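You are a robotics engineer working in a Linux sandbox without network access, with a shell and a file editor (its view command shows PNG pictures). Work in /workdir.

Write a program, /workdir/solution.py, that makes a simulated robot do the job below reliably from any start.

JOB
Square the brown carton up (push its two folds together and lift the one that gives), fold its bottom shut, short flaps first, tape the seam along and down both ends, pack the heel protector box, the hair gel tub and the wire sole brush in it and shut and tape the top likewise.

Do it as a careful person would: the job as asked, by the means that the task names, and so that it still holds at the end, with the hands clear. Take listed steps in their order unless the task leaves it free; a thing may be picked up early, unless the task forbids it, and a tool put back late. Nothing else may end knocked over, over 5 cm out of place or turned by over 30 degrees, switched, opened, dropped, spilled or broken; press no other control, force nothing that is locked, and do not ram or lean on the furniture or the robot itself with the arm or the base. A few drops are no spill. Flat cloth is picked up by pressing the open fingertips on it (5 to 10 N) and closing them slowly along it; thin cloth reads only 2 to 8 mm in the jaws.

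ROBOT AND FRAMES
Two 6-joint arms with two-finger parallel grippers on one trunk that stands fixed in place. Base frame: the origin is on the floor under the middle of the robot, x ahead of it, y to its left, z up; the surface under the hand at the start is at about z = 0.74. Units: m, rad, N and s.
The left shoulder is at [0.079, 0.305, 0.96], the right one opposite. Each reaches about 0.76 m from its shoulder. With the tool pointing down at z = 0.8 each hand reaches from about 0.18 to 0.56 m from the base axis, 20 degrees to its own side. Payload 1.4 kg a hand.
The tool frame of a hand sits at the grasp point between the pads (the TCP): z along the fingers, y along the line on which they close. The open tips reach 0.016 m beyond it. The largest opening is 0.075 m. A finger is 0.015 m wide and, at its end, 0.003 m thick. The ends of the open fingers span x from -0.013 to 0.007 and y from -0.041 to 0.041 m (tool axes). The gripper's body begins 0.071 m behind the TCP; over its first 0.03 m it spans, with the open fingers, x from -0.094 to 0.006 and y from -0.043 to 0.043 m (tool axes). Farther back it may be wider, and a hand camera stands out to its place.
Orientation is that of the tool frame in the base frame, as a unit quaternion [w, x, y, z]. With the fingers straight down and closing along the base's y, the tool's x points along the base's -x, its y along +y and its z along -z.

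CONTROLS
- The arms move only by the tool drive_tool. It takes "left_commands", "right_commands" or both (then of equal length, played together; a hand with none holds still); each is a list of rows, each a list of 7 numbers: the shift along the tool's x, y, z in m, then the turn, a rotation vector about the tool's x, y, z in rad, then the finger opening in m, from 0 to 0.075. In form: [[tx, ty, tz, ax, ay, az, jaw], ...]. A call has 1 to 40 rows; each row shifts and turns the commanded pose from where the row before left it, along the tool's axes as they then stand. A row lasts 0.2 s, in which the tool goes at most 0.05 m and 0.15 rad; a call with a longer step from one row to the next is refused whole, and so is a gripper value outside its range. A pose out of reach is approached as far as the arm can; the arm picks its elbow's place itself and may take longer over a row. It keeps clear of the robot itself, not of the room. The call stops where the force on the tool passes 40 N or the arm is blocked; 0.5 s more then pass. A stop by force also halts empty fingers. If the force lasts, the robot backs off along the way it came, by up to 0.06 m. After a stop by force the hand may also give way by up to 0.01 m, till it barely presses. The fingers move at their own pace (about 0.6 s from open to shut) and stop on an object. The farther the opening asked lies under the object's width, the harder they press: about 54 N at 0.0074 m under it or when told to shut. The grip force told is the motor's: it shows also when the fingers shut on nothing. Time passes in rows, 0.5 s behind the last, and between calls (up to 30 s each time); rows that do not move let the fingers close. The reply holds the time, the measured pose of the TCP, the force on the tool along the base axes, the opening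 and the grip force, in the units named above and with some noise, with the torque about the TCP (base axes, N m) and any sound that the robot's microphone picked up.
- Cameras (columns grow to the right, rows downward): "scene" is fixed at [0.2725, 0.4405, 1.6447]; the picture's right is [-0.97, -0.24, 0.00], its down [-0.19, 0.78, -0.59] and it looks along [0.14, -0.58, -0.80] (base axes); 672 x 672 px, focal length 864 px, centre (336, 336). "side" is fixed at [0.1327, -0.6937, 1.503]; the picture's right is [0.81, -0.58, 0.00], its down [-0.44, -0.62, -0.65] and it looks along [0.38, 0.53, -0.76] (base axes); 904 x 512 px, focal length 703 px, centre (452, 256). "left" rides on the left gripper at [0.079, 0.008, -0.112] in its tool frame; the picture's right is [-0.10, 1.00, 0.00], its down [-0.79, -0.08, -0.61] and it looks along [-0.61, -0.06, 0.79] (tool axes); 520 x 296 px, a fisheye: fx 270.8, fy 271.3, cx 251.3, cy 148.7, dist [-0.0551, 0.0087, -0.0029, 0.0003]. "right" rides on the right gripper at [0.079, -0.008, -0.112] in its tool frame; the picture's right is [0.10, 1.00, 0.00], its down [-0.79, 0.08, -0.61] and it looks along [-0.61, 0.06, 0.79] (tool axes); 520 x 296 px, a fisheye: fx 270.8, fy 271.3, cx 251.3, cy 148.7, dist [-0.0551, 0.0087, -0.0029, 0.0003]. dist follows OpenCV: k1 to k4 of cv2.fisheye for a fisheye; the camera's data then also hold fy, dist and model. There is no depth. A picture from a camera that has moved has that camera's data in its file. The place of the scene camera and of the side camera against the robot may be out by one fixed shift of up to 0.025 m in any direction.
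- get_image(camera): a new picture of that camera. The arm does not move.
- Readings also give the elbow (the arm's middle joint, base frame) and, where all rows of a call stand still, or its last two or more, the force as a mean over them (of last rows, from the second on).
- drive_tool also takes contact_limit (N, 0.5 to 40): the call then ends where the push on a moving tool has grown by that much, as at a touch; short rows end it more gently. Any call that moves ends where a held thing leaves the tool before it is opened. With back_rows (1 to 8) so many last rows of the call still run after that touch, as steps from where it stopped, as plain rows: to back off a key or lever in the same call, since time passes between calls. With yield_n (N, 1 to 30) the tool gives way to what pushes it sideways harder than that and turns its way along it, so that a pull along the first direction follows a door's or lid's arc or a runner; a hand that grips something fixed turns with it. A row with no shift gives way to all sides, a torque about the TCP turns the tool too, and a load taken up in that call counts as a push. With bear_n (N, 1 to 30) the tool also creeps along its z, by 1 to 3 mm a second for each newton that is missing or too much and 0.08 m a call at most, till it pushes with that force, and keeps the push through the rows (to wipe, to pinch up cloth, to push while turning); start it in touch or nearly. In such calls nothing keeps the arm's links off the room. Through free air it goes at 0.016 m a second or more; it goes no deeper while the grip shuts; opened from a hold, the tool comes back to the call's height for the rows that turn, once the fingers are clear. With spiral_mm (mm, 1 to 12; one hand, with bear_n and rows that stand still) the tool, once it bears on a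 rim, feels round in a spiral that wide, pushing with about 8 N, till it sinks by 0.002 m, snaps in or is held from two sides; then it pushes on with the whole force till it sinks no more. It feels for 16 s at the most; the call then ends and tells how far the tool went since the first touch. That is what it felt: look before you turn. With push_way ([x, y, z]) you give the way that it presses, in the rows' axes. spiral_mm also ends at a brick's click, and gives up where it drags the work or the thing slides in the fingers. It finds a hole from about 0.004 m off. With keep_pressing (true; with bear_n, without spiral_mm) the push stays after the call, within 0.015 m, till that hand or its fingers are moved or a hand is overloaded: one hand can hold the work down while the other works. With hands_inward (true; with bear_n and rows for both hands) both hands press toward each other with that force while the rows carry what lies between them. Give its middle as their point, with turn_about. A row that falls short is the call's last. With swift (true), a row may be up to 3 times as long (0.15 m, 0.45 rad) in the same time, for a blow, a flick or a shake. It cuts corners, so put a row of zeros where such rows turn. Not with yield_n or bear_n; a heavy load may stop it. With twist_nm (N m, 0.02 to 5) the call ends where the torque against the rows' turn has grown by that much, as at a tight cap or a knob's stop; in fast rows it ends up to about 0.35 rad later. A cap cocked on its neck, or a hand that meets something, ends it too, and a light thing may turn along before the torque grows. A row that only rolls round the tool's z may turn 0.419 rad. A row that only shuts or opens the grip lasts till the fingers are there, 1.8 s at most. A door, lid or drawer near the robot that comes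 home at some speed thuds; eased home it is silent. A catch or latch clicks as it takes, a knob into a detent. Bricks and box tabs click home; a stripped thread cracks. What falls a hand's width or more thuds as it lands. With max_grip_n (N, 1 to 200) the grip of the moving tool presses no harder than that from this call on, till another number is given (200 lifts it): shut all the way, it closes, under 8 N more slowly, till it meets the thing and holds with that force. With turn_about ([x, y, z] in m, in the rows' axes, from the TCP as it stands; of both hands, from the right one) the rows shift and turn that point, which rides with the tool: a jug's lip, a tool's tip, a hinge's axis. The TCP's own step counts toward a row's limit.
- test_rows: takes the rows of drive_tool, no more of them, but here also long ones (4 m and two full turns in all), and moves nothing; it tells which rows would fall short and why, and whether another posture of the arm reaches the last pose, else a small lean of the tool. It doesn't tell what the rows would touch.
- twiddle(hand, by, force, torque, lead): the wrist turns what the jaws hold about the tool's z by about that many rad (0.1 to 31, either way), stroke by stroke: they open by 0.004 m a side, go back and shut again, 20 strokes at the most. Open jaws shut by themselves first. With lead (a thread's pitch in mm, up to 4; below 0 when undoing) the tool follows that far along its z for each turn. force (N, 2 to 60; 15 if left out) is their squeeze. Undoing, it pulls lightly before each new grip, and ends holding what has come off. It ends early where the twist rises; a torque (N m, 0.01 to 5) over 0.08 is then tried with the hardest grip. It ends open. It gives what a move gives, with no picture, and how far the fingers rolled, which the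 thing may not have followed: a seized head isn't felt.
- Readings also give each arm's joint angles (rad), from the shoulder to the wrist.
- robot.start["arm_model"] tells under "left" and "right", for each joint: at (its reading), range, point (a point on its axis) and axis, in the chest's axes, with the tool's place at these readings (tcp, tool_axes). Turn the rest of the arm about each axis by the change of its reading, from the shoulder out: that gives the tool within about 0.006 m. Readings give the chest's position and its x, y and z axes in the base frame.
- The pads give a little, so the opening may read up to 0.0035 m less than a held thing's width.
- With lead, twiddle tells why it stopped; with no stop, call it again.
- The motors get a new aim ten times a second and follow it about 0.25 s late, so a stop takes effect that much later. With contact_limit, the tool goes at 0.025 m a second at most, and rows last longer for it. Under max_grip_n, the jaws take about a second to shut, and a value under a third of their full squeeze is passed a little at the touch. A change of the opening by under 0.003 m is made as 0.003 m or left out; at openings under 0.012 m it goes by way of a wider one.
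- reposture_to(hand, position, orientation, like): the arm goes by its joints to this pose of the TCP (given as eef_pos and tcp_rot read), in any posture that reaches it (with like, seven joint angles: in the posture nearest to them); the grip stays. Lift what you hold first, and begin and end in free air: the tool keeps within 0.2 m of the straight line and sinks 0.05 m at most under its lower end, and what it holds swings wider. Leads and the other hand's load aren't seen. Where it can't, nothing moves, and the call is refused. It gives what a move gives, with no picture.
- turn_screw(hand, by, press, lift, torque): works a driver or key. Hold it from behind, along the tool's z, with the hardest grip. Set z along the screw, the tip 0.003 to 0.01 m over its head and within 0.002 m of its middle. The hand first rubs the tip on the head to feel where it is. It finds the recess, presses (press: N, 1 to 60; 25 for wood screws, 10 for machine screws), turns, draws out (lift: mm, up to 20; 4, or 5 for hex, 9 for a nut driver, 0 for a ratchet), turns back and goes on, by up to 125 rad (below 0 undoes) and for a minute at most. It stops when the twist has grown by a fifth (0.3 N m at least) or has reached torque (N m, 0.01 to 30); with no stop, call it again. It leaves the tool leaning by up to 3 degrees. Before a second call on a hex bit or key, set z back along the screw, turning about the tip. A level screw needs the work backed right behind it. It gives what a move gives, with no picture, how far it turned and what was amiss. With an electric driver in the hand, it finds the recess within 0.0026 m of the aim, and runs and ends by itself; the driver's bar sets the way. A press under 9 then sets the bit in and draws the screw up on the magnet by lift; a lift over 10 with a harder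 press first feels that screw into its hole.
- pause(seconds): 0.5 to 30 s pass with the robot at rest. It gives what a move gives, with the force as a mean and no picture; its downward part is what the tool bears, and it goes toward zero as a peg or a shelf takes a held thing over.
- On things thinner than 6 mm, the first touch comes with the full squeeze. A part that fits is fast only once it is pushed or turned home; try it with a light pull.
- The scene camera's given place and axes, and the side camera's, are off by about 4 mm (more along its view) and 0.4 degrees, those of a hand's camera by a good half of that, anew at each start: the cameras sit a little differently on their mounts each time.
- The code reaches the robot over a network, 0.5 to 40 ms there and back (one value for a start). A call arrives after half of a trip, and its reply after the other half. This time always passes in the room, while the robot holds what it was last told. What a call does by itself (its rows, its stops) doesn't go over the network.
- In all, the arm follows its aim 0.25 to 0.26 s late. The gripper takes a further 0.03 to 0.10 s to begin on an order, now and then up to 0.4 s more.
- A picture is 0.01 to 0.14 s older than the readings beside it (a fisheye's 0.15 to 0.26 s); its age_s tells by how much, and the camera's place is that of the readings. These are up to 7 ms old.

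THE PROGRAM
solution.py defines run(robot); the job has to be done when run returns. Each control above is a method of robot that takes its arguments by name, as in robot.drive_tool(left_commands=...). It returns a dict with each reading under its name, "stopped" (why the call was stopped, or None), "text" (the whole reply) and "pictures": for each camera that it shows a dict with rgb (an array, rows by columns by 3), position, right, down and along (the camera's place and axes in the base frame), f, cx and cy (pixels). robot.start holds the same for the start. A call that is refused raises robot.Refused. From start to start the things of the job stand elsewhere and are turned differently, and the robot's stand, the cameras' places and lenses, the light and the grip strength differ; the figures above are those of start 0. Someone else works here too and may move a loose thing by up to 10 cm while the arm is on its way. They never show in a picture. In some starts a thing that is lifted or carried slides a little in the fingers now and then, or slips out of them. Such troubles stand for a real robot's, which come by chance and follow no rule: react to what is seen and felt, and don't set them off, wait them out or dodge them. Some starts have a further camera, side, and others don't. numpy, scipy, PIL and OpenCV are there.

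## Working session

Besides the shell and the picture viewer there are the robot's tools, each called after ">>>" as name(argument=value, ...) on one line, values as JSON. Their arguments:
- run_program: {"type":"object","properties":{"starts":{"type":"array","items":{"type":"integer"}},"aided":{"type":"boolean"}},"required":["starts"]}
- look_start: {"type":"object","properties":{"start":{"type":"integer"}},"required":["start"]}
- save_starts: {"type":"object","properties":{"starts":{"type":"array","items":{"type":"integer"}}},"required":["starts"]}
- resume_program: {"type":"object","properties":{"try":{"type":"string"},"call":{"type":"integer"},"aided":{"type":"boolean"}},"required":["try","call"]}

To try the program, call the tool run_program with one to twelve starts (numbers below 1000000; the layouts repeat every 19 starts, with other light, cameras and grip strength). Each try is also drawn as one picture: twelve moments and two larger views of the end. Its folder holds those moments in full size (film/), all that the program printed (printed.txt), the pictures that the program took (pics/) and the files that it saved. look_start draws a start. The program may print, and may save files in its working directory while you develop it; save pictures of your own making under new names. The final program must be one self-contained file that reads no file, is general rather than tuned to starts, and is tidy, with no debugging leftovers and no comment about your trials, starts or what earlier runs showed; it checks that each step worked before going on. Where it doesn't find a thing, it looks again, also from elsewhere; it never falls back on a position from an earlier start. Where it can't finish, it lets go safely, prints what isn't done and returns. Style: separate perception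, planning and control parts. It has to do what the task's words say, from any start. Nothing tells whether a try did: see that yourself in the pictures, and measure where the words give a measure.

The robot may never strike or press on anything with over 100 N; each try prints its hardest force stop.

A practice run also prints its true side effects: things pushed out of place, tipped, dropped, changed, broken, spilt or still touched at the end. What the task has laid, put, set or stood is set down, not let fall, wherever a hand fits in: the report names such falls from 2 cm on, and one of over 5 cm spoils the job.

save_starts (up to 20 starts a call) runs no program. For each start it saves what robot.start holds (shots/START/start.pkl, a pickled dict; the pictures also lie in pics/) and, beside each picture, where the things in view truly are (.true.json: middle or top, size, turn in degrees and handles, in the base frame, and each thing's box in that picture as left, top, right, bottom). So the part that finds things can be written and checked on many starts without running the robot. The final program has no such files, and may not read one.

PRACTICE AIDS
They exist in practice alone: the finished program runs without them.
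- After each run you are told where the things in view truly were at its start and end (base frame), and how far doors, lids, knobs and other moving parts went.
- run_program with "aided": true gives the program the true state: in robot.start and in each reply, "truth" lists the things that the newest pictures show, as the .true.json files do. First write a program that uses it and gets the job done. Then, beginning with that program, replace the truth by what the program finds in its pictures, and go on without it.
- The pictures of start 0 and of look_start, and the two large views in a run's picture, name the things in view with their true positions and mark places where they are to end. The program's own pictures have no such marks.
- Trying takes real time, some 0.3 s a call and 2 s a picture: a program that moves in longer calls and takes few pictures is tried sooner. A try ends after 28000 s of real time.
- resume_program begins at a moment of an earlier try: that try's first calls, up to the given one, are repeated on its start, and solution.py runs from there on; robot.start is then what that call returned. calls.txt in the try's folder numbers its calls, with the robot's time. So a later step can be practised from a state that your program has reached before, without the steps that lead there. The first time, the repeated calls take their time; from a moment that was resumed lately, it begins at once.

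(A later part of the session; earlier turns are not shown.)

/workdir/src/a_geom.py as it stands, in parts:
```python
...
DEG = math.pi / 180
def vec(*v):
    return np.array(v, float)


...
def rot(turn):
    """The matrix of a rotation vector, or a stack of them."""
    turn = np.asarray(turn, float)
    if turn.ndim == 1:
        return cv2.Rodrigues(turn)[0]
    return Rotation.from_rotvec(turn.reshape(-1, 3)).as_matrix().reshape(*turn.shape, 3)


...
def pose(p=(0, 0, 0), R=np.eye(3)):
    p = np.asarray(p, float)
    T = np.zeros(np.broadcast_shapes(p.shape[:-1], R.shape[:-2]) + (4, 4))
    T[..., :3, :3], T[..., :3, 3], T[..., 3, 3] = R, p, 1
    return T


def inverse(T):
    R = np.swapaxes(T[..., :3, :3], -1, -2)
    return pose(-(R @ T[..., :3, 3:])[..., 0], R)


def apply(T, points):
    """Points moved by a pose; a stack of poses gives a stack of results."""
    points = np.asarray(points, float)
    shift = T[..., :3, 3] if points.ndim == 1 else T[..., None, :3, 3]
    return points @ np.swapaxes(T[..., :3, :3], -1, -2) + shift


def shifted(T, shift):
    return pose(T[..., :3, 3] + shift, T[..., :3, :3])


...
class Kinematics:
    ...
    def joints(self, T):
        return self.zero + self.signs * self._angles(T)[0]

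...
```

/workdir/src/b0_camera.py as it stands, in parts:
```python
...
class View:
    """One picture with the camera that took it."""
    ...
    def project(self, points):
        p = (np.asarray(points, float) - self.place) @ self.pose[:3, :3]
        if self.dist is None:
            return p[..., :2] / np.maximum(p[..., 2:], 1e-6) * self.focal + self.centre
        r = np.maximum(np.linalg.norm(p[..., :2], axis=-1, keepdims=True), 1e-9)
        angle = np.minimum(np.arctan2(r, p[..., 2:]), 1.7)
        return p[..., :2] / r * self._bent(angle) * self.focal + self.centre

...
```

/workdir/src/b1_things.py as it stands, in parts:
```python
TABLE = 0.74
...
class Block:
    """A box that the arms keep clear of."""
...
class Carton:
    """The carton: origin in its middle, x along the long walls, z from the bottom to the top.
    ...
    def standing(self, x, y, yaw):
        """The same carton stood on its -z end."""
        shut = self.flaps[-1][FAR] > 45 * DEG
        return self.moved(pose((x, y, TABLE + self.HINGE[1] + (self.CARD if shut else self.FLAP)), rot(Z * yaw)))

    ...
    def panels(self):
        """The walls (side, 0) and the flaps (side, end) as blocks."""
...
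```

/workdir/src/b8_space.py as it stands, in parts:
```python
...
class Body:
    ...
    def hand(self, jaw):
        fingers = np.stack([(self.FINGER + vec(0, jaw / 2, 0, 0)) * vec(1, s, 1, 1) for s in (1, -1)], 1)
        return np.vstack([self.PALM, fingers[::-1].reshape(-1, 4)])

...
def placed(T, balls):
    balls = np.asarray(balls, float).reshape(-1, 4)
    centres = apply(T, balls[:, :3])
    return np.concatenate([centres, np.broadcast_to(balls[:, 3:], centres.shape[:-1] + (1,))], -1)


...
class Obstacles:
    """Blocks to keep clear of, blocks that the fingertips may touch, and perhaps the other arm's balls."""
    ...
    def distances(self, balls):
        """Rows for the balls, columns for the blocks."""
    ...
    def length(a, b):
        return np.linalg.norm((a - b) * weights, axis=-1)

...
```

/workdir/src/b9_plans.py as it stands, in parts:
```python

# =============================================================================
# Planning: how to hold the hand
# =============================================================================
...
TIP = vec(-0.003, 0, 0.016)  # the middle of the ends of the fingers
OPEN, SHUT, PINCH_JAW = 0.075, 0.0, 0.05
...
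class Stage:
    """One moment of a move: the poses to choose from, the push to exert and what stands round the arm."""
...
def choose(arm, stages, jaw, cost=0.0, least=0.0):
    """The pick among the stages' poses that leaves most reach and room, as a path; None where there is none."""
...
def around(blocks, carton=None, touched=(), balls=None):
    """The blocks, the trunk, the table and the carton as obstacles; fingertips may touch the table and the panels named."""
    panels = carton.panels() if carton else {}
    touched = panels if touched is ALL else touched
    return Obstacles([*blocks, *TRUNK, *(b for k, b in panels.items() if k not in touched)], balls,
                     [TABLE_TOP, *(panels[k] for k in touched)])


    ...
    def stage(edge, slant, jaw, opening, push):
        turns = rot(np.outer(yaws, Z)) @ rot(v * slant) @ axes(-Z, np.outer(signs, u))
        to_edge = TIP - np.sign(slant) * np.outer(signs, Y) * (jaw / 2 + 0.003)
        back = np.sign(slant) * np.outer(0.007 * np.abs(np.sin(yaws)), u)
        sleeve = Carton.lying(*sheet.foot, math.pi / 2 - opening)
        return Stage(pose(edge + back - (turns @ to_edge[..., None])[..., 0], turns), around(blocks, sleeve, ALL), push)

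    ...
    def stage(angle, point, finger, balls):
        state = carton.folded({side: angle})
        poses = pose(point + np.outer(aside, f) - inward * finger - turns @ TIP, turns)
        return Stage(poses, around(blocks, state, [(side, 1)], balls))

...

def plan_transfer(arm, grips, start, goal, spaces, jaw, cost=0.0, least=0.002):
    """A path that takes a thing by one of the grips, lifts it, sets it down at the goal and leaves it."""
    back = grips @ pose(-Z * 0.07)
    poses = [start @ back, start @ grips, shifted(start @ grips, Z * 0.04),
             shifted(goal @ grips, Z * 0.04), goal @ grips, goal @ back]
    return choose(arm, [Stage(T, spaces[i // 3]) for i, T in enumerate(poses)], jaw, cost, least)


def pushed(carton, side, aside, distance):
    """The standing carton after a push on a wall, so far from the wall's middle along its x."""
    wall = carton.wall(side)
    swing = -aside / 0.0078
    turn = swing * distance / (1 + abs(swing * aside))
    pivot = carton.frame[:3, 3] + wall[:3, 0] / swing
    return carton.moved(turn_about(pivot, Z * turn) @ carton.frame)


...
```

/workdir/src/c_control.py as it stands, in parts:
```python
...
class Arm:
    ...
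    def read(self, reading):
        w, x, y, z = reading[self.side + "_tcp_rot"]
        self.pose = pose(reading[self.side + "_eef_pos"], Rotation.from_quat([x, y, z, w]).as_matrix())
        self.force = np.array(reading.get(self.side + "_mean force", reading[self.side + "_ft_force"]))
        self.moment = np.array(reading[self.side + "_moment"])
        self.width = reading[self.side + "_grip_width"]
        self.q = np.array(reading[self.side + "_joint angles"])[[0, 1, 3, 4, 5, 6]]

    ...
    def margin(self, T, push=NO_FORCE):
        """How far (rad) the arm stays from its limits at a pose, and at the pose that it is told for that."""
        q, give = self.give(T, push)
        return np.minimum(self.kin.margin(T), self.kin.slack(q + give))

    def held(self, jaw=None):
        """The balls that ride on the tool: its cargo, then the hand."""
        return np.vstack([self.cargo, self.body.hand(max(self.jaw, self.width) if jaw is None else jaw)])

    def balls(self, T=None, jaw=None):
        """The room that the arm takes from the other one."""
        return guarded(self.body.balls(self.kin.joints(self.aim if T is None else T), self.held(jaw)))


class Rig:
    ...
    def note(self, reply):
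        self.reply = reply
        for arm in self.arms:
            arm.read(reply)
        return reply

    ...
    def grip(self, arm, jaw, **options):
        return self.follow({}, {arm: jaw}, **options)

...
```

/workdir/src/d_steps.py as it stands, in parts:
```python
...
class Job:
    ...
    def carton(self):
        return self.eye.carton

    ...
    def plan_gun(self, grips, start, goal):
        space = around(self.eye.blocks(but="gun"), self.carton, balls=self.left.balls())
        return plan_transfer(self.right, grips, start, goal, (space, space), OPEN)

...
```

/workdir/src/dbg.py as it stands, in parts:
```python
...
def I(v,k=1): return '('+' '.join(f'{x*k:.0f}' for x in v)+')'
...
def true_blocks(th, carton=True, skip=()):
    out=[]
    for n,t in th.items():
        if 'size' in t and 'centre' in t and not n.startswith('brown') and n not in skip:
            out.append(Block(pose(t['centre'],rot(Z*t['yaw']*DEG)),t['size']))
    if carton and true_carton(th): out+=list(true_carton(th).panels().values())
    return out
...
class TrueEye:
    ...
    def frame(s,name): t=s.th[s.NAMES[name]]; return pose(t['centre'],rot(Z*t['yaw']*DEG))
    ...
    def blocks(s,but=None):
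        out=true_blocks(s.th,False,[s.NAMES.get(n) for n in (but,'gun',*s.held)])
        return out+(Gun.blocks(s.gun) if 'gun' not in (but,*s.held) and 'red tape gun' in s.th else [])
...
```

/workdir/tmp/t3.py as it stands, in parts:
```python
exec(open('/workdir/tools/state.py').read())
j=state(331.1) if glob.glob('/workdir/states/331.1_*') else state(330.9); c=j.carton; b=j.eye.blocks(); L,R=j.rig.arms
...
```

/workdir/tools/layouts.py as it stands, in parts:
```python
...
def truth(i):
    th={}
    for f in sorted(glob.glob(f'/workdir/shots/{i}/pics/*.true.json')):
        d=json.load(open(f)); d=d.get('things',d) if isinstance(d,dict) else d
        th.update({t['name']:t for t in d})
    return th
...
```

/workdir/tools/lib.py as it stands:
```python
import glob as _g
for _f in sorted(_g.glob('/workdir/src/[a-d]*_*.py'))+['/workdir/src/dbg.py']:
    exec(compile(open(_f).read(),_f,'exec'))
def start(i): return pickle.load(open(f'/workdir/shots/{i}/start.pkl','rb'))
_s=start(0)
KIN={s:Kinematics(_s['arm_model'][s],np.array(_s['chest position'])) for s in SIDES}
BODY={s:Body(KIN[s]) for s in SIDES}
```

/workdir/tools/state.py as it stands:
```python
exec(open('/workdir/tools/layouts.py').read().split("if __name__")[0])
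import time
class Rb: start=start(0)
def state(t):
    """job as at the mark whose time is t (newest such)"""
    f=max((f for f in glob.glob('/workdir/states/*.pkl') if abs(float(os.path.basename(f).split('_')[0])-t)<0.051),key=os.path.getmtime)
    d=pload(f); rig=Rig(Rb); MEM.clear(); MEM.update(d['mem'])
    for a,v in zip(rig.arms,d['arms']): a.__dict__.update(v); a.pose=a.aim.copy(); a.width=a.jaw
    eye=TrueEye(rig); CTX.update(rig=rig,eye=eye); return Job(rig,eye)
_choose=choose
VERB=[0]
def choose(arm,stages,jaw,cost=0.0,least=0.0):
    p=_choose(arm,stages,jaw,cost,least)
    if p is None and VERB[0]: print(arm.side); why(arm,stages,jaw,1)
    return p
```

>>> resume_program(try="082_start0", call=318, aided=true)

```text
start 0: the program ran to its end; ended at 427 s after 71 calls; force stops 0; side effects: none; picture: runs/083_start0/film.png
truly, at the start (base frame, m): brown carton middle [0.43, -0.27, 0.742], turned -58.0 degrees; heel protector box middle [0.326, 0.103, 0.764], turned -165.0 degrees; brown carton inside top [0.394, -0.292, 0.808], turned -58.0 degrees; hair gel tub middle [0.406, 0.044, 0.766], turned -168.0 degrees; wire sole brush middle [0.383, -0.042, 0.761], turned -171.0 degrees; brown carton front bottom flap middle [0.361, -0.312, 0.742], turned to 0.0 degrees (shut 90.0, open 0.0); brown carton left bottom flap middle [0.346, -0.28, 0.748], turned to 0.0 degrees (shut 90.0, open 0.0); brown carton back bottom flap middle [0.429, -0.423, 0.75], turned to 0.0 degrees (shut 90.0, open 0.0); brown carton left wall middle [0.412, -0.24, 0.748], turned to 2.0 degrees (shut 90.0, open 0.0); brown carton back wall middle [0.498, -0.381, 0.75], turned to 178.0 degrees (shut 90.0, open 0.0); brown carton left top flap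 middle [0.478, -0.199, 0.748], turned to 0.0 degrees (shut 90.0, open 0.0); brown carton front top flap middle [0.499, -0.227, 0.742], turned to 0.0 degrees (shut 90.0, open 0.0); brown carton back top flap middle [0.567, -0.338, 0.75], turned to 0.0 degrees (shut 90.0, open 0.0); red tape gun middle [0.46, -0.673, 0.769], turned 5.0 degrees; goods board middle [0.366, 0.038, 0.744], turned -168.0 degrees; carton leaflet middle [0.785, -0.317, 0.873], turned -107.0 degrees
truly, at the end (base frame, m): brown carton middle [0.522, -0.193, 0.79], turned -56.0 degrees; heel protector box middle [0.326, 0.103, 0.764], turned -165.0 degrees; hair gel tub middle [0.406, 0.044, 0.766], turned -168.0 degrees; wire sole brush middle [0.379, -0.013, 0.761], turned -175.0 degrees; red tape gun middle [0.396, -0.612, 0.769], turned 30.0 degrees; brown carton back top flap middle [0.412, -0.268, 0.871], turned to 1.0 degrees (shut 90.0, open 0.0); brown carton back wall middle [0.412, -0.268, 0.79], turned to 90.1 degrees (shut 90.0, open 0.0); brown carton right top flap middle [0.524, -0.315, 0.867], turned to -0.0 degrees (shut 90.0, open 0.0); brown carton right wall middle [0.524, -0.315, 0.79], turned to 89.9 degrees (shut 90.0, open 0.0); brown carton back bottom flap middle [0.439, -0.25, 0.742], turned to 90.1 degrees (shut 90.0, open 0.0); brown carton right bottom flap middle [0.506, -0.287, 0.746], turned to 89.8 degrees (shut 90.0, open 0.0); brown carton left top flap middle [0.41, -0.147, 0.867], turned to 1.2 degrees (shut 90.0, open 0.0)
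truly, parts that move: brown carton front bottom flap turns from 90 (shut) to 0 (open) degrees: 0 at the start, 0 to 90.3 on the way, 90.2 at the end; brown carton left bottom flap turns from 90 (shut) to 0 (open) degrees: 0 at the start, 0 to 91.5 on the way, 90.7 at the end; brown carton back bottom flap turns from 90 (shut) to 0 (open) degrees: 0 at the start, 0 to 90.4 on the way, 90.1 at the end; brown carton left wall turns from 90 (shut) to 0 (open) degrees: 2 at the start, 2 to 89.9 on the way, 89.9 at the end; brown carton back wall turns from 90 (shut) to 0 (open) degrees: 178 at the start, 90.1 to 178 on the way, 90.1 at the end; brown carton left top flap turns from 90 (shut) to 0 (open) degrees: 0 at the start, 0 to 1.2 on the way, 1.2 at the end; brown carton front top flap turns from 90 (shut) to 0 (open) degrees: 0 at the start, -8.6 to 1.5 on the way, 1.4 at the end; brown carton back top flap turns from 90 (shut) to 0 (open) degrees: 0 at the start, 0 to 1.1 on the way, 1 at the end
resume at [330.9      0.2603   0.4393   0.9988   0.2377  -0.5508   0.9975] nearest 0.0006480740698408238
nudge left (2, 0.048100000000000004, np.float64(0.105)) c(495 -237 854) yaw-62 z(0 0 100) sk0 +(90 90 92 90) -(0 0 0 0)
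[nudged] c(506 -230 854) yaw-52  sk0 +(90 0 92 90) L(-3 0 -3)(2 1 -1) R(-2 -0 -2)(-1 -0 1)
MARK  t 347.3 call 327
nudge right (0, 0.048100000000000004, np.float64(0.06)) c(483 -190 854) yaw-68 z(0 0 100) sk0 +(90 90 92 90) -(0 0 0 0)
[nudged] c(474 -195 854) yaw-65  sk0 +(90 0 0 90) L(-2 -0 -3)(-0 1 0) R(-1 3 -3)(-2 2 -3)
MARK  t 360.9 call 335
clasp c(420 -220 809) yaw-100 z(98 -17 -0) sk0 +(90 90 92 90) -(-0 0 0 0) (0.36, 0.0228, 0.0229) (0.3, 0.0141, 0.0198)
2 865 (-98 -43 13) (101 -40 -1)
14 876 (-99 -44 13) (101 -41 -1)
39 874 (-100 -45 12) (101 -41 -2)
60 875 (-101 -45 10) (101 -40 -3)
72 871 (-102 -46 9) (102 -39 -3)
85 862 (-101 -48 8) (101 -38 -4)
85 842 (-101 -48 8) (102 -38 -4)
85 830 (-101 -48 8) (102 -39 -4)
90 817 (-101 -47 7) (101 -38 -4)
90 808 (-102 -42 7) (101 -38 -4)
[free] c(422 -220 809) yaw-100 z(99 -17 0) sk0 +(90 0 0 90) L(2 -1 -1)(1 0 0) R(-2 3 -4)(-2 2 -2)
MARK  t 397.0 call 368
carry left c(460 -220 792) yaw-56 z(0 0 100) sk-0 +(-0 0 0 1) -(90 90 92 90) (0.26, 0.0143, 0.0151)
[free] c(467 -231 790) yaw-56  sk0 +(0 1 1 1) L(4 -4 3)(4 -4 -0) R(-2 3 -4)(1 -1 -2)
MARK  t 426.7 call 389
```

```bash
cd /workdir && cat tools/layouts.py && ls shots/0/pics runs/083_start0 runs/083_start0/film | head -40
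```

```text
exec(open('/workdir/tools/lib.py').read())
import glob
def truth(i):
    th={}
    for f in sorted(glob.glob(f'/workdir/shots/{i}/pics/*.true.json')):
        d=json.load(open(f)); d=d.get('things',d) if isinstance(d,dict) else d
        th.update({t['name']:t for t in d})
    return th
if __name__=='__main__':
    S=300; tiles=[]
    for i in range(19):
        th=truth(i); im=np.full((230,400,3),255,np.uint8)
        px=lambda p:(int(150-p[1]*S+0),int(225-(p[0]-0.2)*S))
        def rect(c,s,yaw,col):
            R=rot(Z*yaw*DEG)[:2,:2]; P=[px(np.array(c[:2])+R@(np.array(k)*s[:2]/2)) for k in ((1,1),(1,-1),(-1,-1),(-1,1))]
            cv2.polylines(im,[np.array(P)],True,col,1,cv2.LINE_AA)
        for x in (0.25,0.4,0.6): cv2.line(im,px((x,0.5)),px((x,-0.9)),(220,220,220))
        for y in (0.3,0,-0.3): cv2.line(im,px((0.2,y)),px((0.9,y)),(220,220,220))
        for n,t in th.items():
            if n=='brown carton':
                F=flat_frame(th); rect(apply(F,[0.065,0,0]),np.array([0.33,0.228]),t['yaw'],(0,90,160)); cv2.circle(im,px(apply(F,[0,-0.08,0])),3,(0,90,160),-1)
            elif not n.startswith('brown') and 'size' in t: rect(t['centre'],np.array(t['size']),t['yaw'],(0,0,200) if 'gun' in n else (0,0,0))
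        cv2.putText(im,str(i),(4,16),0,0.6,(0,0,0),1); cv2.rectangle(im,(0,0),(399,229),(0,0,0)); tiles.append(im)
        if i<2: print([(n,t.get('size')) for n,t in th.items() if not n.startswith('brown')])
    tiles.append(tiles[0]*0)
    cv2.imwrite('/workdir/tmp/a.png',np.vstack([np.hstack(tiles[k:k+4]) for k in range(0,20,4)]))
runs/083_start0:
calls.txt
film
film.png
log.pkl
pics
printed.txt
solution.py

runs/083_start0/film:
00_330s.png
01_346s.png
02_360s.png
03_376s.png
04_379s.png
05_382s.png
06_385s.png
07_388s.png
08_396s.png
09_419s.png
10_420s.png
11_427s.png

shots/0/pics:
000_left.json
000_left.png
000_left.true.json
000_right.json
000_right.png
000_right.true.json
000_scene.json
000_scene.png
000_scene.true.json
000_side.json
000_side.png
000_side.true.json
```

```bash
cd /workdir && cat > tmp/t4.py <<'EOF'
exec(open('/workdir/tools/layouts.py').read().split("if __name__")[0])
tiles=[]
for i in (0,1,2,3,5,7):
    s=start(i); row=[]
    for cam in ('scene',):
        d=json.load(open(f'/workdir/shots/{i}/pics/000_{cam}.true.json')); d=d.get('things',d) if isinstance(d,dict) else d
        t={x['name']:x for x in d}['goods board']; k=[k for k in t if 'box' in k or 'pix' in k][0]; l,tp,r,b=t[k]
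        cx,cy=int((l+r)/2),int((tp+b)/2); im=s['pictures'][cam]['rgb'][max(cy-110,0):cy+110,max(cx-110,0):cx+110,::-1]
        tiles.append(cv2.resize(im,(440,440),interpolation=cv2.INTER_CUBIC))
cv2.imwrite('/workdir/tmp/a.png',np.vstack([np.hstack(tiles[:3]),np.hstack(tiles[3:])]))
th=truth(0)
for n in th:
    if not n.startswith('brown'): print(th[n])
for i in range(19):
    th=truth(i); print(i,*[(n.split()[-1],I(th[n]['centre'][:2],1000),th[n]['yaw'],I(th[n]['size'],1000) if i<3 else '') for n in ('heel protector box','hair gel tub','wire sole brush') if n in th], 'side' in start(i)['pictures'])
EOF
python3 tmp/t4.py | tr -d "',"
```

```text
Traceback (most recent call last):
  File "/workdir/tmp/t4.py", line 7, in <module>
    t={x['name']:x for x in d}['goods board']; k=[k for k in t if 'box' in k or 'pix' in k][0]; l,tp,r,b=t[k]
      ~~~~~~~~~~~~~~~~~~~~~~~~^^^^^^^^^^^^^^^
KeyError: 'goods board'
```

View /workdir/tmp/a.png

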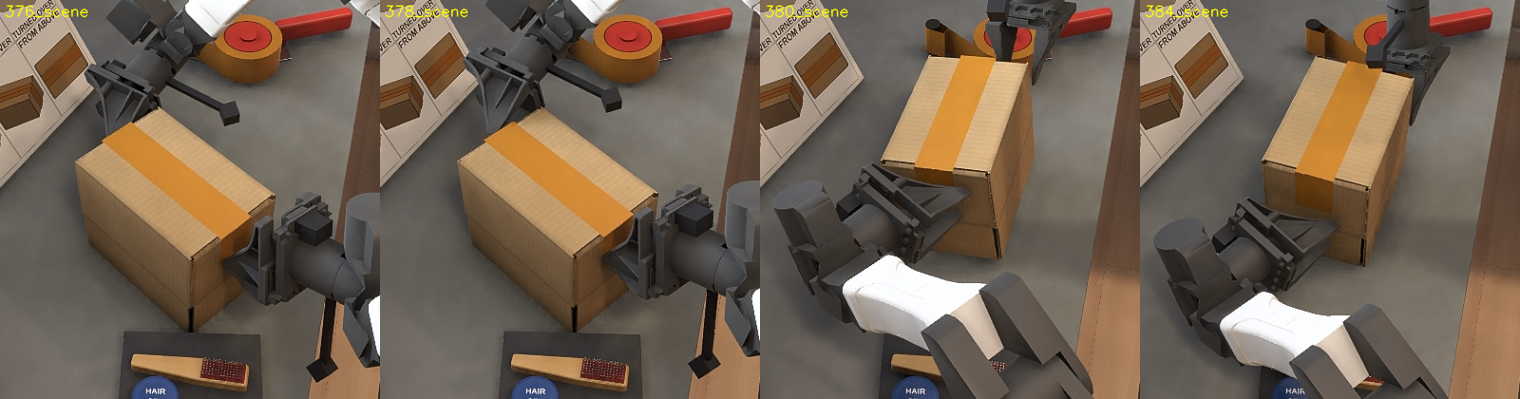

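```bash
cd /workdir && cat > tmp/t4.py <<'EOF'
exec(open('/workdir/tools/layouts.py').read().split("if __name__")[0])
tiles=[]
for i in (0,1,2,3,5,7):
    s=start(i); th=truth(i); v=View(s['pictures']['scene'])
    c=np.mean([th[n]['centre'] for n in ('heel protector box','hair gel tub','wire sole brush') if n in th],0)
    cx,cy=v.project(c).astype(int); im=np.pad(v.rgb,((110,110),(110,110),(0,0)))[cy:cy+220,cx:cx+220,::-1]
    tiles.append(cv2.resize(im,(440,440),interpolation=cv2.INTER_CUBIC))
cv2.imwrite('/workdir/tmp/a.png',np.vstack([np.hstack(tiles[:3]),np.hstack(tiles[3:])]))
th=truth(0)
for n in th:
    if not n.startswith('brown'): print(th[n])
for i in range(19):
    th=truth(i); print(i,*[(n.split()[-1],I(th[n]['centre'][:2],1000),round(th[n]['yaw']),I(th[n]['size'],1000) if i<3 else '') for n in ('heel protector box','hair gel tub','wire sole brush') if n in th], 'side' in start(i)['pictures'])
EOF
python3 tmp/t4.py | tr -d "',"
```

```text
{name: heel protector box centre: [0.326 0.103 0.764] size: [0.075 0.05 0.032] yaw: -165.0 tilt: 0 foot_top_z: [0.748 0.78] box: [213 164 278 220]}
{name: hair gel tub centre: [0.406 0.044 0.766] size: [0.054 0.054 0.037] yaw: -168.0 tilt: 0 foot_top_z: [0.748 0.785] box: [292 170 330 211]}
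{name: wire sole brush centre: [0.383 -0.042 0.761] size: [0.14 0.03 0.026] yaw: -171.0 tilt: 0 foot_top_z: [0.748 0.774] box: [282 207 369 272]}
{name: red tape gun centre: [0.46 -0.673 0.769] size: [0.307 0.125 0.058] yaw: 5.0 tilt: 0 foot_top_z: [0.74 0.798] handles: [[0.369 -0.698 0.769]] box: [688 494 783 512]}
{name: goods board centre: [0.366 0.038 0.744] size: [0.17 0.22 0.008] yaw: -168.0 tilt: 0 foot_top_z: [0.74 0.748] box: [201 153 386 290]}
{name: carton leaflet centre: [0.785 -0.317 0.873] size: [0.42 0.193 0.265] yaw: -107.0 tilt: 0 foot_top_z: [0.74 1.005] box: [549 0 891 379]}
0 (box (326 103) -165 (75 50 32)) (tub (406 44) -168 (54 54 37)) (brush (383 -42) -171 (140 30 26)) True
1 (box (443 249) 47 (75 50 32)) (tub (344 259) 44 (54 54 37)) (brush (318 343) 41 (140 30 26)) True
2 (box (501 189) -93 (75 50 32)) (tub (582 246) -96 (54 54 37)) (brush (656 198) -99 (140 30 26)) True
3 (box (400 227) 126 ) (tub (372 131) 123 ) (brush (284 122) 120 ) True
4 (box (325 152) -167 ) (tub (402 89) -170 ) (brush (377 4) -173 ) True
5 (box (298 101) -85 ) (tub (371 169) -88 ) (brush (451 132) -91 ) True
6 (box (484 194) 114 ) (tub (438 106) 111 ) (brush (350 114) 108 ) True
7 (box (439 9) 12 ) (tub (363 72) 9 ) (brush (389 157) 6 ) True
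8 (box (516 125) 3 ) (tub (452 201) 0 ) (brush (492 280) -3 ) True
9 (box (491 165) 99 ) (tub (423 93) 96 ) (brush (340 125) 93 ) True
10 (box (371 94) -123 ) (tub (470 103) -126 ) (brush (510 24) -129 ) True
11 (box (532 171) 146 ) (tub (538 72) 143 ) (brush (459 34) 140 ) True
12 (box (478 128) 171 ) (tub (526 41) 168 ) (brush (470 -28) 165 ) True
13 (box (394 50) -67 ) (tub (442 137) -70 ) (brush (530 126) -73 ) True
14 (box (385 138) 23 ) (tub (299 186) 20 ) (brush (310 274) 17 ) True
15 (box (568 175) 72 ) (tub (475 141) 69 ) (brush (416 207) 66 ) True
16 (box (425 193) -80 ) (tub (492 267) -83 ) (brush (575 237) -86 ) True
17 (box (236 214) -86 ) (tub (309 281) -89 ) (brush (389 243) -92 ) True
18 (box (449 93) 87 ) (tub (368 36) 84 ) (brush (293 84) 81 ) True
```

View /workdir/tmp/a.png

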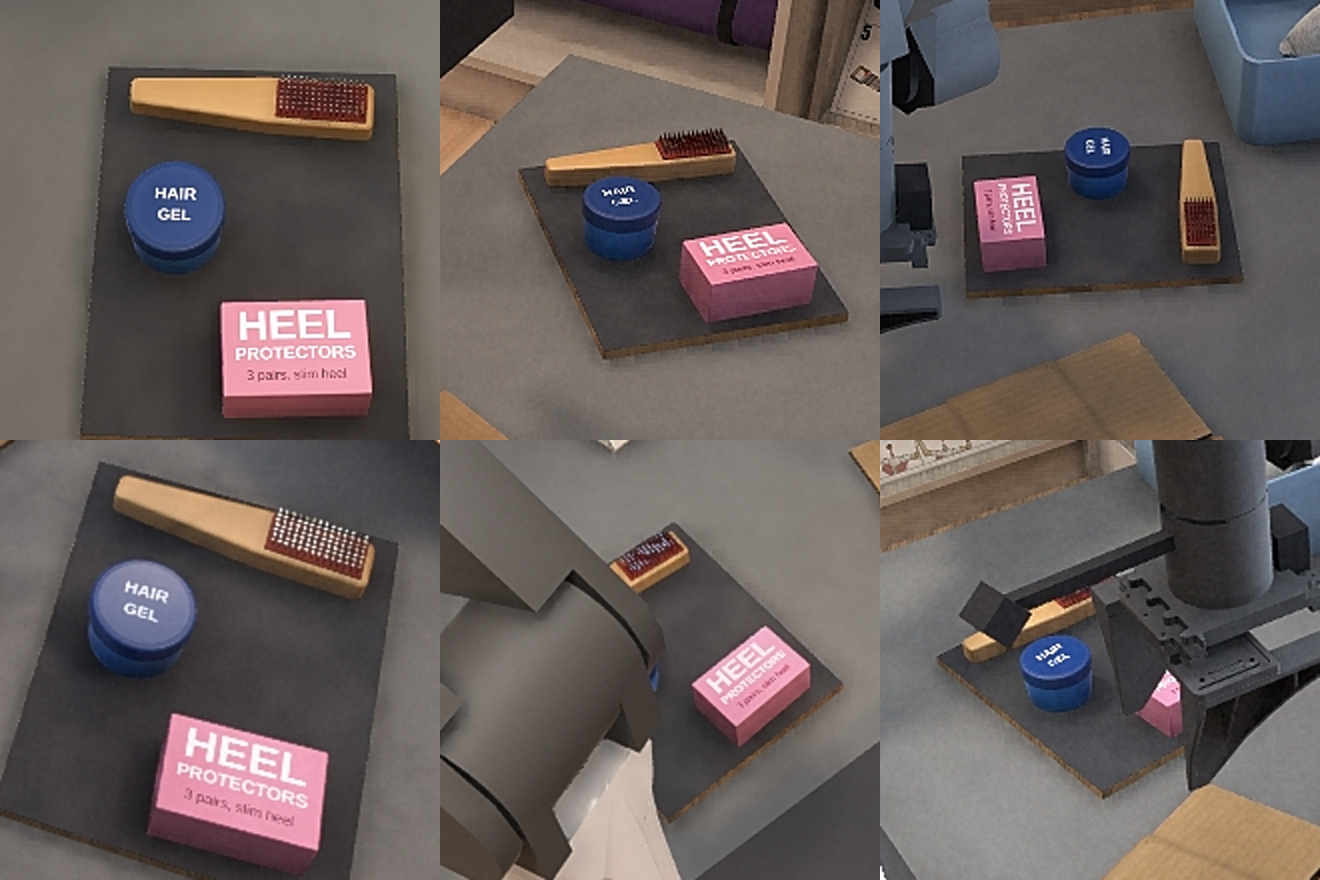

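```bash
cd /workdir && cat > tmp/t5.py <<'EOF'
exec(open('/workdir/tools/state.py').read())
j=state(426.7); c=j.carton; b=j.eye.blocks(); L,R=j.rig.arms
for yaw in (-56,-75):
  c=c.standing(0.46,-0.22,yaw*DEG); sp=around([],c,[(s,-1) for s in range(4)])
  for name,y,h,jaw in (('brush',0.032,0.005,0.03),('box',-0.017,0.02,0.05),('tub',-0.017,0.022,0.054)):
    print(yaw,name,end=': ')
    for x in (-0.055,-0.045,-0.035,-0.025,-0.015,0.025,0.035,0.045,0.055,0.065):
        g=[(t,l,w) for t in range(6,30,2) for l in range(-24,25,3) for w in (-6,0,6)]; G=np.array(g)*DEG
        turns=rot(np.outer(G[:,1],X))@rot(np.outer(G[:,2]+(x>0)*math.pi,Z))@hand()@rot(np.outer(G[:,0],Y))
        T=c.frame@pose(vec(x,y,-0.0443+h)-turns@TIP,turns)
        room=sp.room(R.body.balls(R.kin.joints(T),R.held(jaw))); m=R.kin.margin(T); k=np.where(m>0.05,room,-1).argmax()
        print(f'{x*1000:.0f}:{room[k]*1000:.0f}{g[k]}{m[k]:.1f}'.replace(' ',''),end=' ')
    print()
print((hand()@rot(Y*0.3))[:,0])
EOF
python3 tmp/t5.py
```

```text
-56 brush: -55:3(6,21,6)1.0 -45:-7(6,9,0)0.9 -35:-3(14,21,6)1.1 -25:-3(10,21,6)1.1 -15:2(8,21,6)1.1 25:3(14,21,-6)0.3 35:3(16,15,6)0.1 45:4(20,15,6)0.1 55:4(24,21,0)0.2 65:3(10,15,0)0.1 
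-56 box: -55:4(6,-3,6)0.7 -45:-2(16,0,0)0.6 -35:1(14,0,6)0.6 -25:3(12,0,6)0.6 -15:3(10,0,6)0.6 25:4(12,-3,0)0.2 35:2(16,0,-6)0.3 45:2(22,3,-6)0.3 55:3(6,-3,0)0.1 65:4(10,-3,0)0.1 
-56 tub: -55:4(6,-3,6)0.7 -45:-1(16,0,6)0.6 -35:2(14,0,6)0.6 -25:2(12,-3,0)0.6 -15:3(8,-3,6)0.6 25:2(12,-3,0)0.2 35:2(16,0,-6)0.3 45:2(18,-3,0)0.2 55:3(6,-6,0)0.1 65:5(10,-3,-6)0.2 
-75 brush: -55:3(6,21,6)0.7 -45:1(20,24,6)0.8 -35:2(16,21,6)0.8 -25:4(14,21,6)0.8 -15:6(10,18,0)0.7 25:3(14,21,-6)0.7 35:3(16,15,6)0.5 45:3(20,24,-6)0.7 55:2(6,12,0)0.4 65:3(10,15,0)0.4 
-75 box: -55:4(6,-3,6)0.7 -45:1(18,3,6)0.8 -35:1(18,3,6)0.8 -25:3(12,0,6)0.7 -15:3(10,-3,0)0.7 25:3(12,0,-6)0.7 35:1(18,3,-6)0.7 45:1(18,3,-6)0.7 55:3(6,-3,0)0.4 65:4(10,-3,0)0.4 
-75 tub: -55:4(6,-3,6)0.7 -45:-1(20,3,6)0.8 -35:1(14,0,6)0.7 -25:2(12,-3,0)0.7 -15:3(8,-3,6)0.7 25:2(12,-3,0)0.6 35:2(14,0,-6)0.7 45:-1(20,3,-6)0.7 55:3(6,-6,0)0.4 65:3(8,-3,-6)0.5 
[-0.9553  0.      0.2955]
```

```bash
cd /workdir && cat >> src/b1_things.py <<'EOF'


class Good:
    """A thing to be packed: origin in the middle of its underside, x along its length.

    The fingertips take it at grip. In the carton they set it down at slot, with the hand leaning so far to the near side.
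    """

    def __init__(self, name, size, ways, grip, slot, lean):
        self.name, self.size, self.grip, self.slot, self.lean = name, vec(*size), vec(*grip), vec(*slot), lean * DEG
        self.alike = pose(R=rot(np.outer(np.arange(ways) * 2 * math.pi / ways, Z)))  # turns that leave its shape the same
        self.jaw = min(0.075, size[1] + 0.026)
        reach = (size[0] - size[1]) / 2
        self.balls = np.array([(x, 0, size[2] / 2, 0.6 * size[1]) for x in np.linspace(-reach, reach, 5)])

    def block(self, frame):
        return Block(frame @ pose(Z * self.size[2] / 2), self.size)


# Nothing tall may lie at the left end of the carton, where a flap is bent far in.
BRUSH = Good("wire sole brush", (0.14, 0.03, 0.026), 2, (0.035, 0, 0.003), (-0.035, 0.033), 20)
BOX = Good("heel protector box", (0.075, 0.05, 0.032), 2, (0.022, 0, 0.016), (-0.04, -0.017), -4)
TUB = Good("hair gel tub", (0.054, 0.054, 0.037), 24, (0, 0, 0.02), (0.058, -0.017), -4)
GOODS = (BRUSH, BOX, TUB)
EOF
python3 - <<'EOF'
s=open('/workdir/src/b9_plans.py').read()
i=s.index('def plan_transfer'); k=s.index('def pushed(')
nudge=s[k:]
s=s[:i]+'''def taking(grips, space):
    """The stages in which a thing is taken at one of the tool poses and lifted."""
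    return [Stage(T, space) for T in (grips @ pose(-Z * 0.07), grips, shifted(grips, Z * 0.04))]


def plan_transfer(arm, grips, start, goal, space, jaw, cost=0.0):
    """A path that takes a thing by one of the grips, lifts it, sets it down at the goal and leaves it."""
    return choose(arm, taking(start @ grips, space) + taking(goal @ grips, space)[::-1], jaw, cost, 0.002)


def good_grips(good, tilts, point=None):
    """Grips across a good, with the hand's camera toward its +x and raised by the tilts."""
    turns = hand(math.pi) @ rot(np.outer(tilts, Y))
    return pose((good.grip if point is None else point) - turns @ TIP, turns)


def plan_stow(arm, carton, good):
    """A grip on a good, and a path that lowers it to its slot in the carton.

    The hand only just fits between the short flaps: tilted, with its camera over the one that is nearer to the slot.
    """
    tilts, yaws = (a.ravel() for a in np.meshgrid(np.array([14, 16, 18, 20]) * DEG, np.arange(-8, 9, 2) * DEG))
    grips, end = good_grips(good, tilts), np.sign(good.slot[0])
    floor = Carton.CARD - Carton.HINGE[1] + good.grip[2]
    space = around([], carton, [(side, -1) for side in range(4)])
    stages = []
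    for height, share in ((0.2, 0), (0.13, 0), (0.085, 0), (0.045, 1), (0, 1)):
        place = vec(*(share * good.slot + (1 - share) * vec(0.05 * end, 0)), floor + height)
        turns = rot(X * share * good.lean) @ rot(np.outer(yaws + math.pi * (end < 0), Z))
        stages.append(Stage(carton.frame @ pose(place, turns) @ pose(-good.grip) @ grips, space))
    path = choose(arm, stages, good.size[1], 8 * np.abs(yaws) + 20 * np.abs(tilts - 18 * DEG), -0.015)
    return path and (grips[np.abs(stages[0].poses - path[0][0]).max((1, 2)).argmin()], path)


def plan_fetch(arm, good, frame, grip, space):
    return choose(arm, taking(frame @ good.alike @ grip, space), good.jaw, least=0.002)


def plan_relay(giver, taker, good, frame, grip, board, blocks, carton):
    """A place where one hand can put a good down for the other to take it by the grip, and the first hand's path."""
    places = np.array([pose((x, y, TABLE), rot(Z * yaw)) for x in np.arange(0.3, 0.52, 0.03) for y in np.arange(-0.09, 0.2, 0.03)
                       for yaw in np.arange(0, math.pi, 0.3)])
    outline = np.array([(x, y, 0.004) for x in (-0.5, -0.25, 0, 0.25, 0.5) for y in (-0.5, 0.5)]) * (*good.size[:2], 1)
    on_board = (np.abs(apply(inverse(board.frame) @ places, outline)[..., :2]) < board.half[:2] - 0.006).all((1, 2))
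    places[on_board, 2, 3] += 2 * board.half[2]
    rim = placed(places, np.column_stack([outline, np.zeros(len(outline))]))
    free = Obstacles([*blocks, *carton.panels().values()]).distances(rim).min((1, 2)) > 0.025
    places = places[free & (on_board | (Obstacles([board]).distances(rim).min((1, 2)) > 0.015))]
    space = around([board, *blocks], carton)
    rating = np.full(len(places), -np.inf)
    for turn in good.alike[::max(1, len(good.alike) // 4)]:
        poses = places @ turn @ grip
        roomy = space.room(taker.body.balls(taker.kin.joints(poses), taker.held(good.jaw))) > 0.002
        margin = np.min([taker.kin.margin(stage.poses) for stage in taking(poses, space)], 0)
        rating = np.maximum(rating, np.where(roomy & (margin > 0.2), np.minimum(margin, 0.4), -np.inf))
    grips = (good.alike[:, None] @ good_grips(good, np.arange(-40, 41, 8) * DEG, good.grip * Z)).reshape(-1, 4, 4)
    for k in np.argsort(-rating - 0.5 * places[:, 1, 3])[:40]:
        path = np.isfinite(rating[k]) and plan_transfer(giver, grips, frame, places[k], space, good.jaw, 2 + 2 * grips[:, 2, 2])
        if path:
            return places[k], path
    return None
'''
i=s.index('# =============================================================================\n# Planning: shutting the flaps')
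s=s[:i]+nudge+'\n\n'+s[i:]
open('/workdir/src/b9_plans.py','w').write(s)
s=open('/workdir/src/d_steps.py').read()
s=s.replace("plan_transfer(self.right, grips, start, goal, (space, space), OPEN)","plan_transfer(self.right, grips, start, goal, space, OPEN)")
open('/workdir/src/d_steps.py','w').write(s)
EOF
cat > tmp/t5.py <<'EOF'
exec(open('/workdir/tools/state.py').read())
j=state(426.7); c=j.carton; L,R=j.rig.arms
c=c.standing(0.46,-0.22,-58*DEG)
G={}
for g in GOODS:
    G[g],p=plan_stow(R,c,g); print(g.name,R.note,round(math.asin(G[g][2,0])/DEG))
for i in range(19):
    th=truth(i); fr={g:pose(np.array(th[g.name]['centre'])*(1,1,0)+Z*0.748,rot(Z*th[g.name]['yaw']*DEG)) for g in GOODS}
    t=th.get('goods board'); 
    if t: board=Block(pose(t['centre'],rot(Z*t['yaw']*DEG)),t['size'])
    else: board=Block(fr[TUB]@pose((0.04,0.003,-0.004)),(0.17,0.22,0.008))
    other=true_blocks(th,False,[g.name for g in GOODS]+['goods board','red tape gun'])
    print(i,end=': '); t0=time.time()
    for k,g in enumerate(GOODS):
        blocks=other+[h.block(fr[h]) for h in GOODS[k+1:]]
        p=plan_fetch(R,g,fr[g],G[g],around(blocks,c,balls=L.balls()))
        if p: print('R',R.note[:2],end=' '); continue
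        r=plan_relay(L,R,g,fr[g],G[g],board,blocks,c)
        print('L',(I(r[0][:3,3],1000),L.note[:2]) if r else 'NONE',end=' ')
    print(round(time.time()-t0,1))
EOF
python3 tmp/t5.py | tr -d "',"
```

```text
wire sole brush (0.06 -0.0044 -0.0044) 14Traceback (most recent call last):
  File "/workdir/tmp/t5.py", line 6, in <module>
    G[g],p=plan_stow(R,c,g); print(g.name,R.note,round(math.asin(G[g][2,0])/DEG))
    ^^^^^^
TypeError: cannot unpack non-iterable NoneType object
```

```bash
cd /workdir && cat > tmp/t6.py <<'EOF'
exec(open('/workdir/tools/state.py').read())
j=state(426.7); c=j.carton; L,R=j.rig.arms
for (x,y,yaw) in ((0.46,-0.22,-58),(0.43,-0.22,-58),(0.43,-0.22,-75)):
  c=c.standing(x,y,yaw*DEG)
  for good in (BOX,TUB):
    print(x,yaw,good.name[-3:],end=' ')
    for h in (0.19,0.14,0.09,0.045,0):
        out=[]
        for lean in (-4,5,15,25):
            g=good_grips(good,np.array([18*DEG])); end=np.sign(good.slot[0])
            T=c.frame@pose((0.05*end,0,-0.0446+good.grip[2]+h),rot(X*lean*DEG)@rot(Z*math.pi*(end<0)))@pose(-good.grip)@g
            out.append(R.kin.margin(T)[0])
        print(h,I(out,100),end=' ')
    print()
EOF
python3 tmp/t6.py
```

```text
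0.46 -58 box 0.19 (-13 10 34 57) 0.14 (7 29 53 76) 0.09 (25 47 70 94) 0.045 (39 61 85 104) 0 (51 74 99 104) 
0.46 -58 tub 0.19 (20 22 21 21) 0.14 (23 22 21 21) 0.09 (23 22 21 21) 0.045 (23 22 21 21) 0 (23 22 21 21) 
0.43 -58 box 0.19 (-3 17 39 60) 0.14 (16 36 58 80) 0.09 (34 54 76 99) 0.045 (48 69 92 95) 0 (61 83 102 92) 
0.43 -58 tub 0.19 (25 24 23 23) 0.14 (25 24 23 23) 0.09 (25 24 23 23) 0.045 (25 24 23 23) 0 (25 24 23 23) 
0.43 -75 box 0.19 (9 31 55 69) 0.14 (28 50 68 69) 0.09 (45 67 68 69) 0.045 (60 67 68 69) 0 (66 67 68 69) 
0.43 -75 tub 0.19 (12 34 57 57) 0.14 (31 53 57 57) 0.09 (48 57 57 57) 0.045 (56 57 57 57) 0 (56 57 57 57) 
```

```bash
cd /workdir && python3 - <<'EOF'
s=open('/workdir/src/b9_plans.py').read()
s=s.replace('''    for height, share in ((0.2, 0), (0.13, 0), (0.085, 0), (0.045, 1), (0, 1)):
        place = vec(*(share * good.slot + (1 - share) * vec(0.05 * end, 0)), floor + height)
        turns = rot(X * share * good.lean) @ rot(np.outer(yaws + math.pi * (end < 0), Z))
''','''    entering = [((0.05 * end, y, floor + height), lean * DEG) for y, height, lean in ((0.004, 0.19, 16), (0.008, 0.135, 10), (0.005, 0.09, 4))]
    for place, lean in entering + [((*good.slot, floor + height), good.lean) for height in (0.045, 0)]:
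        turns = rot(X * lean) @ rot(np.outer(yaws + math.pi * (end < 0), Z))
''')
open('/workdir/src/b9_plans.py','w').write(s)
EOF
python3 tmp/t5.py | tr -d "',"
```

```text
wire sole brush (0.43 -0.0113 -0.0027) 16
heel protector box (0.36 -0.011 -0.003) 18
hair gel tub (0.2 -0.0036 -0.0019) 18
0: R (0.11 0.0114) L ((330 0 748) (0.88 0.0104)) R (0.39 0.0593) 0.0
1: L NONE L ((300 120 740) (0.07 0.0126)) L ((300 120 740) (0.7 0.02)) 0.2
2: L NONE L ((300 120 740) (0.38 0.016)) L ((300 120 740) (0.32 0.0199)) 0.2
3: L ((300 0 740) (0.58 0.003)) L ((420 30 740) (0.31 0.016)) R (0.29 0.0593) 0.1
4: L ((300 -90 740) (0.07 0.003)) L ((300 -90 740) (0.76 0.0093)) R (0.29 0.0593) 0.0
5: L ((300 -30 740) (0.25 0.003)) L ((300 -90 740) (0.35 0.0046)) R (0.13 0.0593) 0.1
6: L ((300 30 740) (0.64 0.003)) L ((300 0 740) (0.39 0.016)) R (0.19 0.0593) 0.1
7: L ((300 -90 740) (0.44 0.003)) L ((300 -90 740) (0.18 0.0046)) R (0.42 0.0527) 0.1
8: L NONE L NONE L ((300 120 740) (0.55 0.02)) 0.2
9: L ((300 0 740) (0.58 0.003)) L ((300 0 740) (0.36 0.0105)) R (0.28 0.0593) 0.1
10: L NONE L ((300 0 740) (0.55 0.016)) L ((300 150 740) (0.38 0.02)) 0.1
11: R (0.27 0.0082) L ((300 120 740) (0.43 0.016)) L ((300 120 740) (0.54 0.0198)) 0.1
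12: L ((330 120 740) (0.63 0.0029)) L ((300 120 740) (0.57 0.016)) L ((300 120 740) (0.54 0.0198)) 0.1
13: L ((330 -60 740) (0.35 0.003)) R (0.22 0.0135) L ((300 30 740) (0.49 0.02)) 0.1
14: L ((300 -30 740) (0.56 0.003)) L NONE R (0.14 0.0593) 0.1
15: L ((300 120 740) (0.44 0.003)) L NONE L ((300 120 740) (0.44 0.02)) 0.2
16: L ((300 120 740) (0.27 0.0028)) L ((300 120 740) (0.19 0.016)) L ((300 120 740) (0.35 0.02)) 0.2
17: L ((300 90 740) (0.47 0.003)) L NONE L ((300 90 740) (0.56 0.02)) 0.3
18: L ((300 -60 740) (0.44 0.003)) L ((300 -60 740) (0.4 0.0159)) R (0.42 0.0485) 0.1
```

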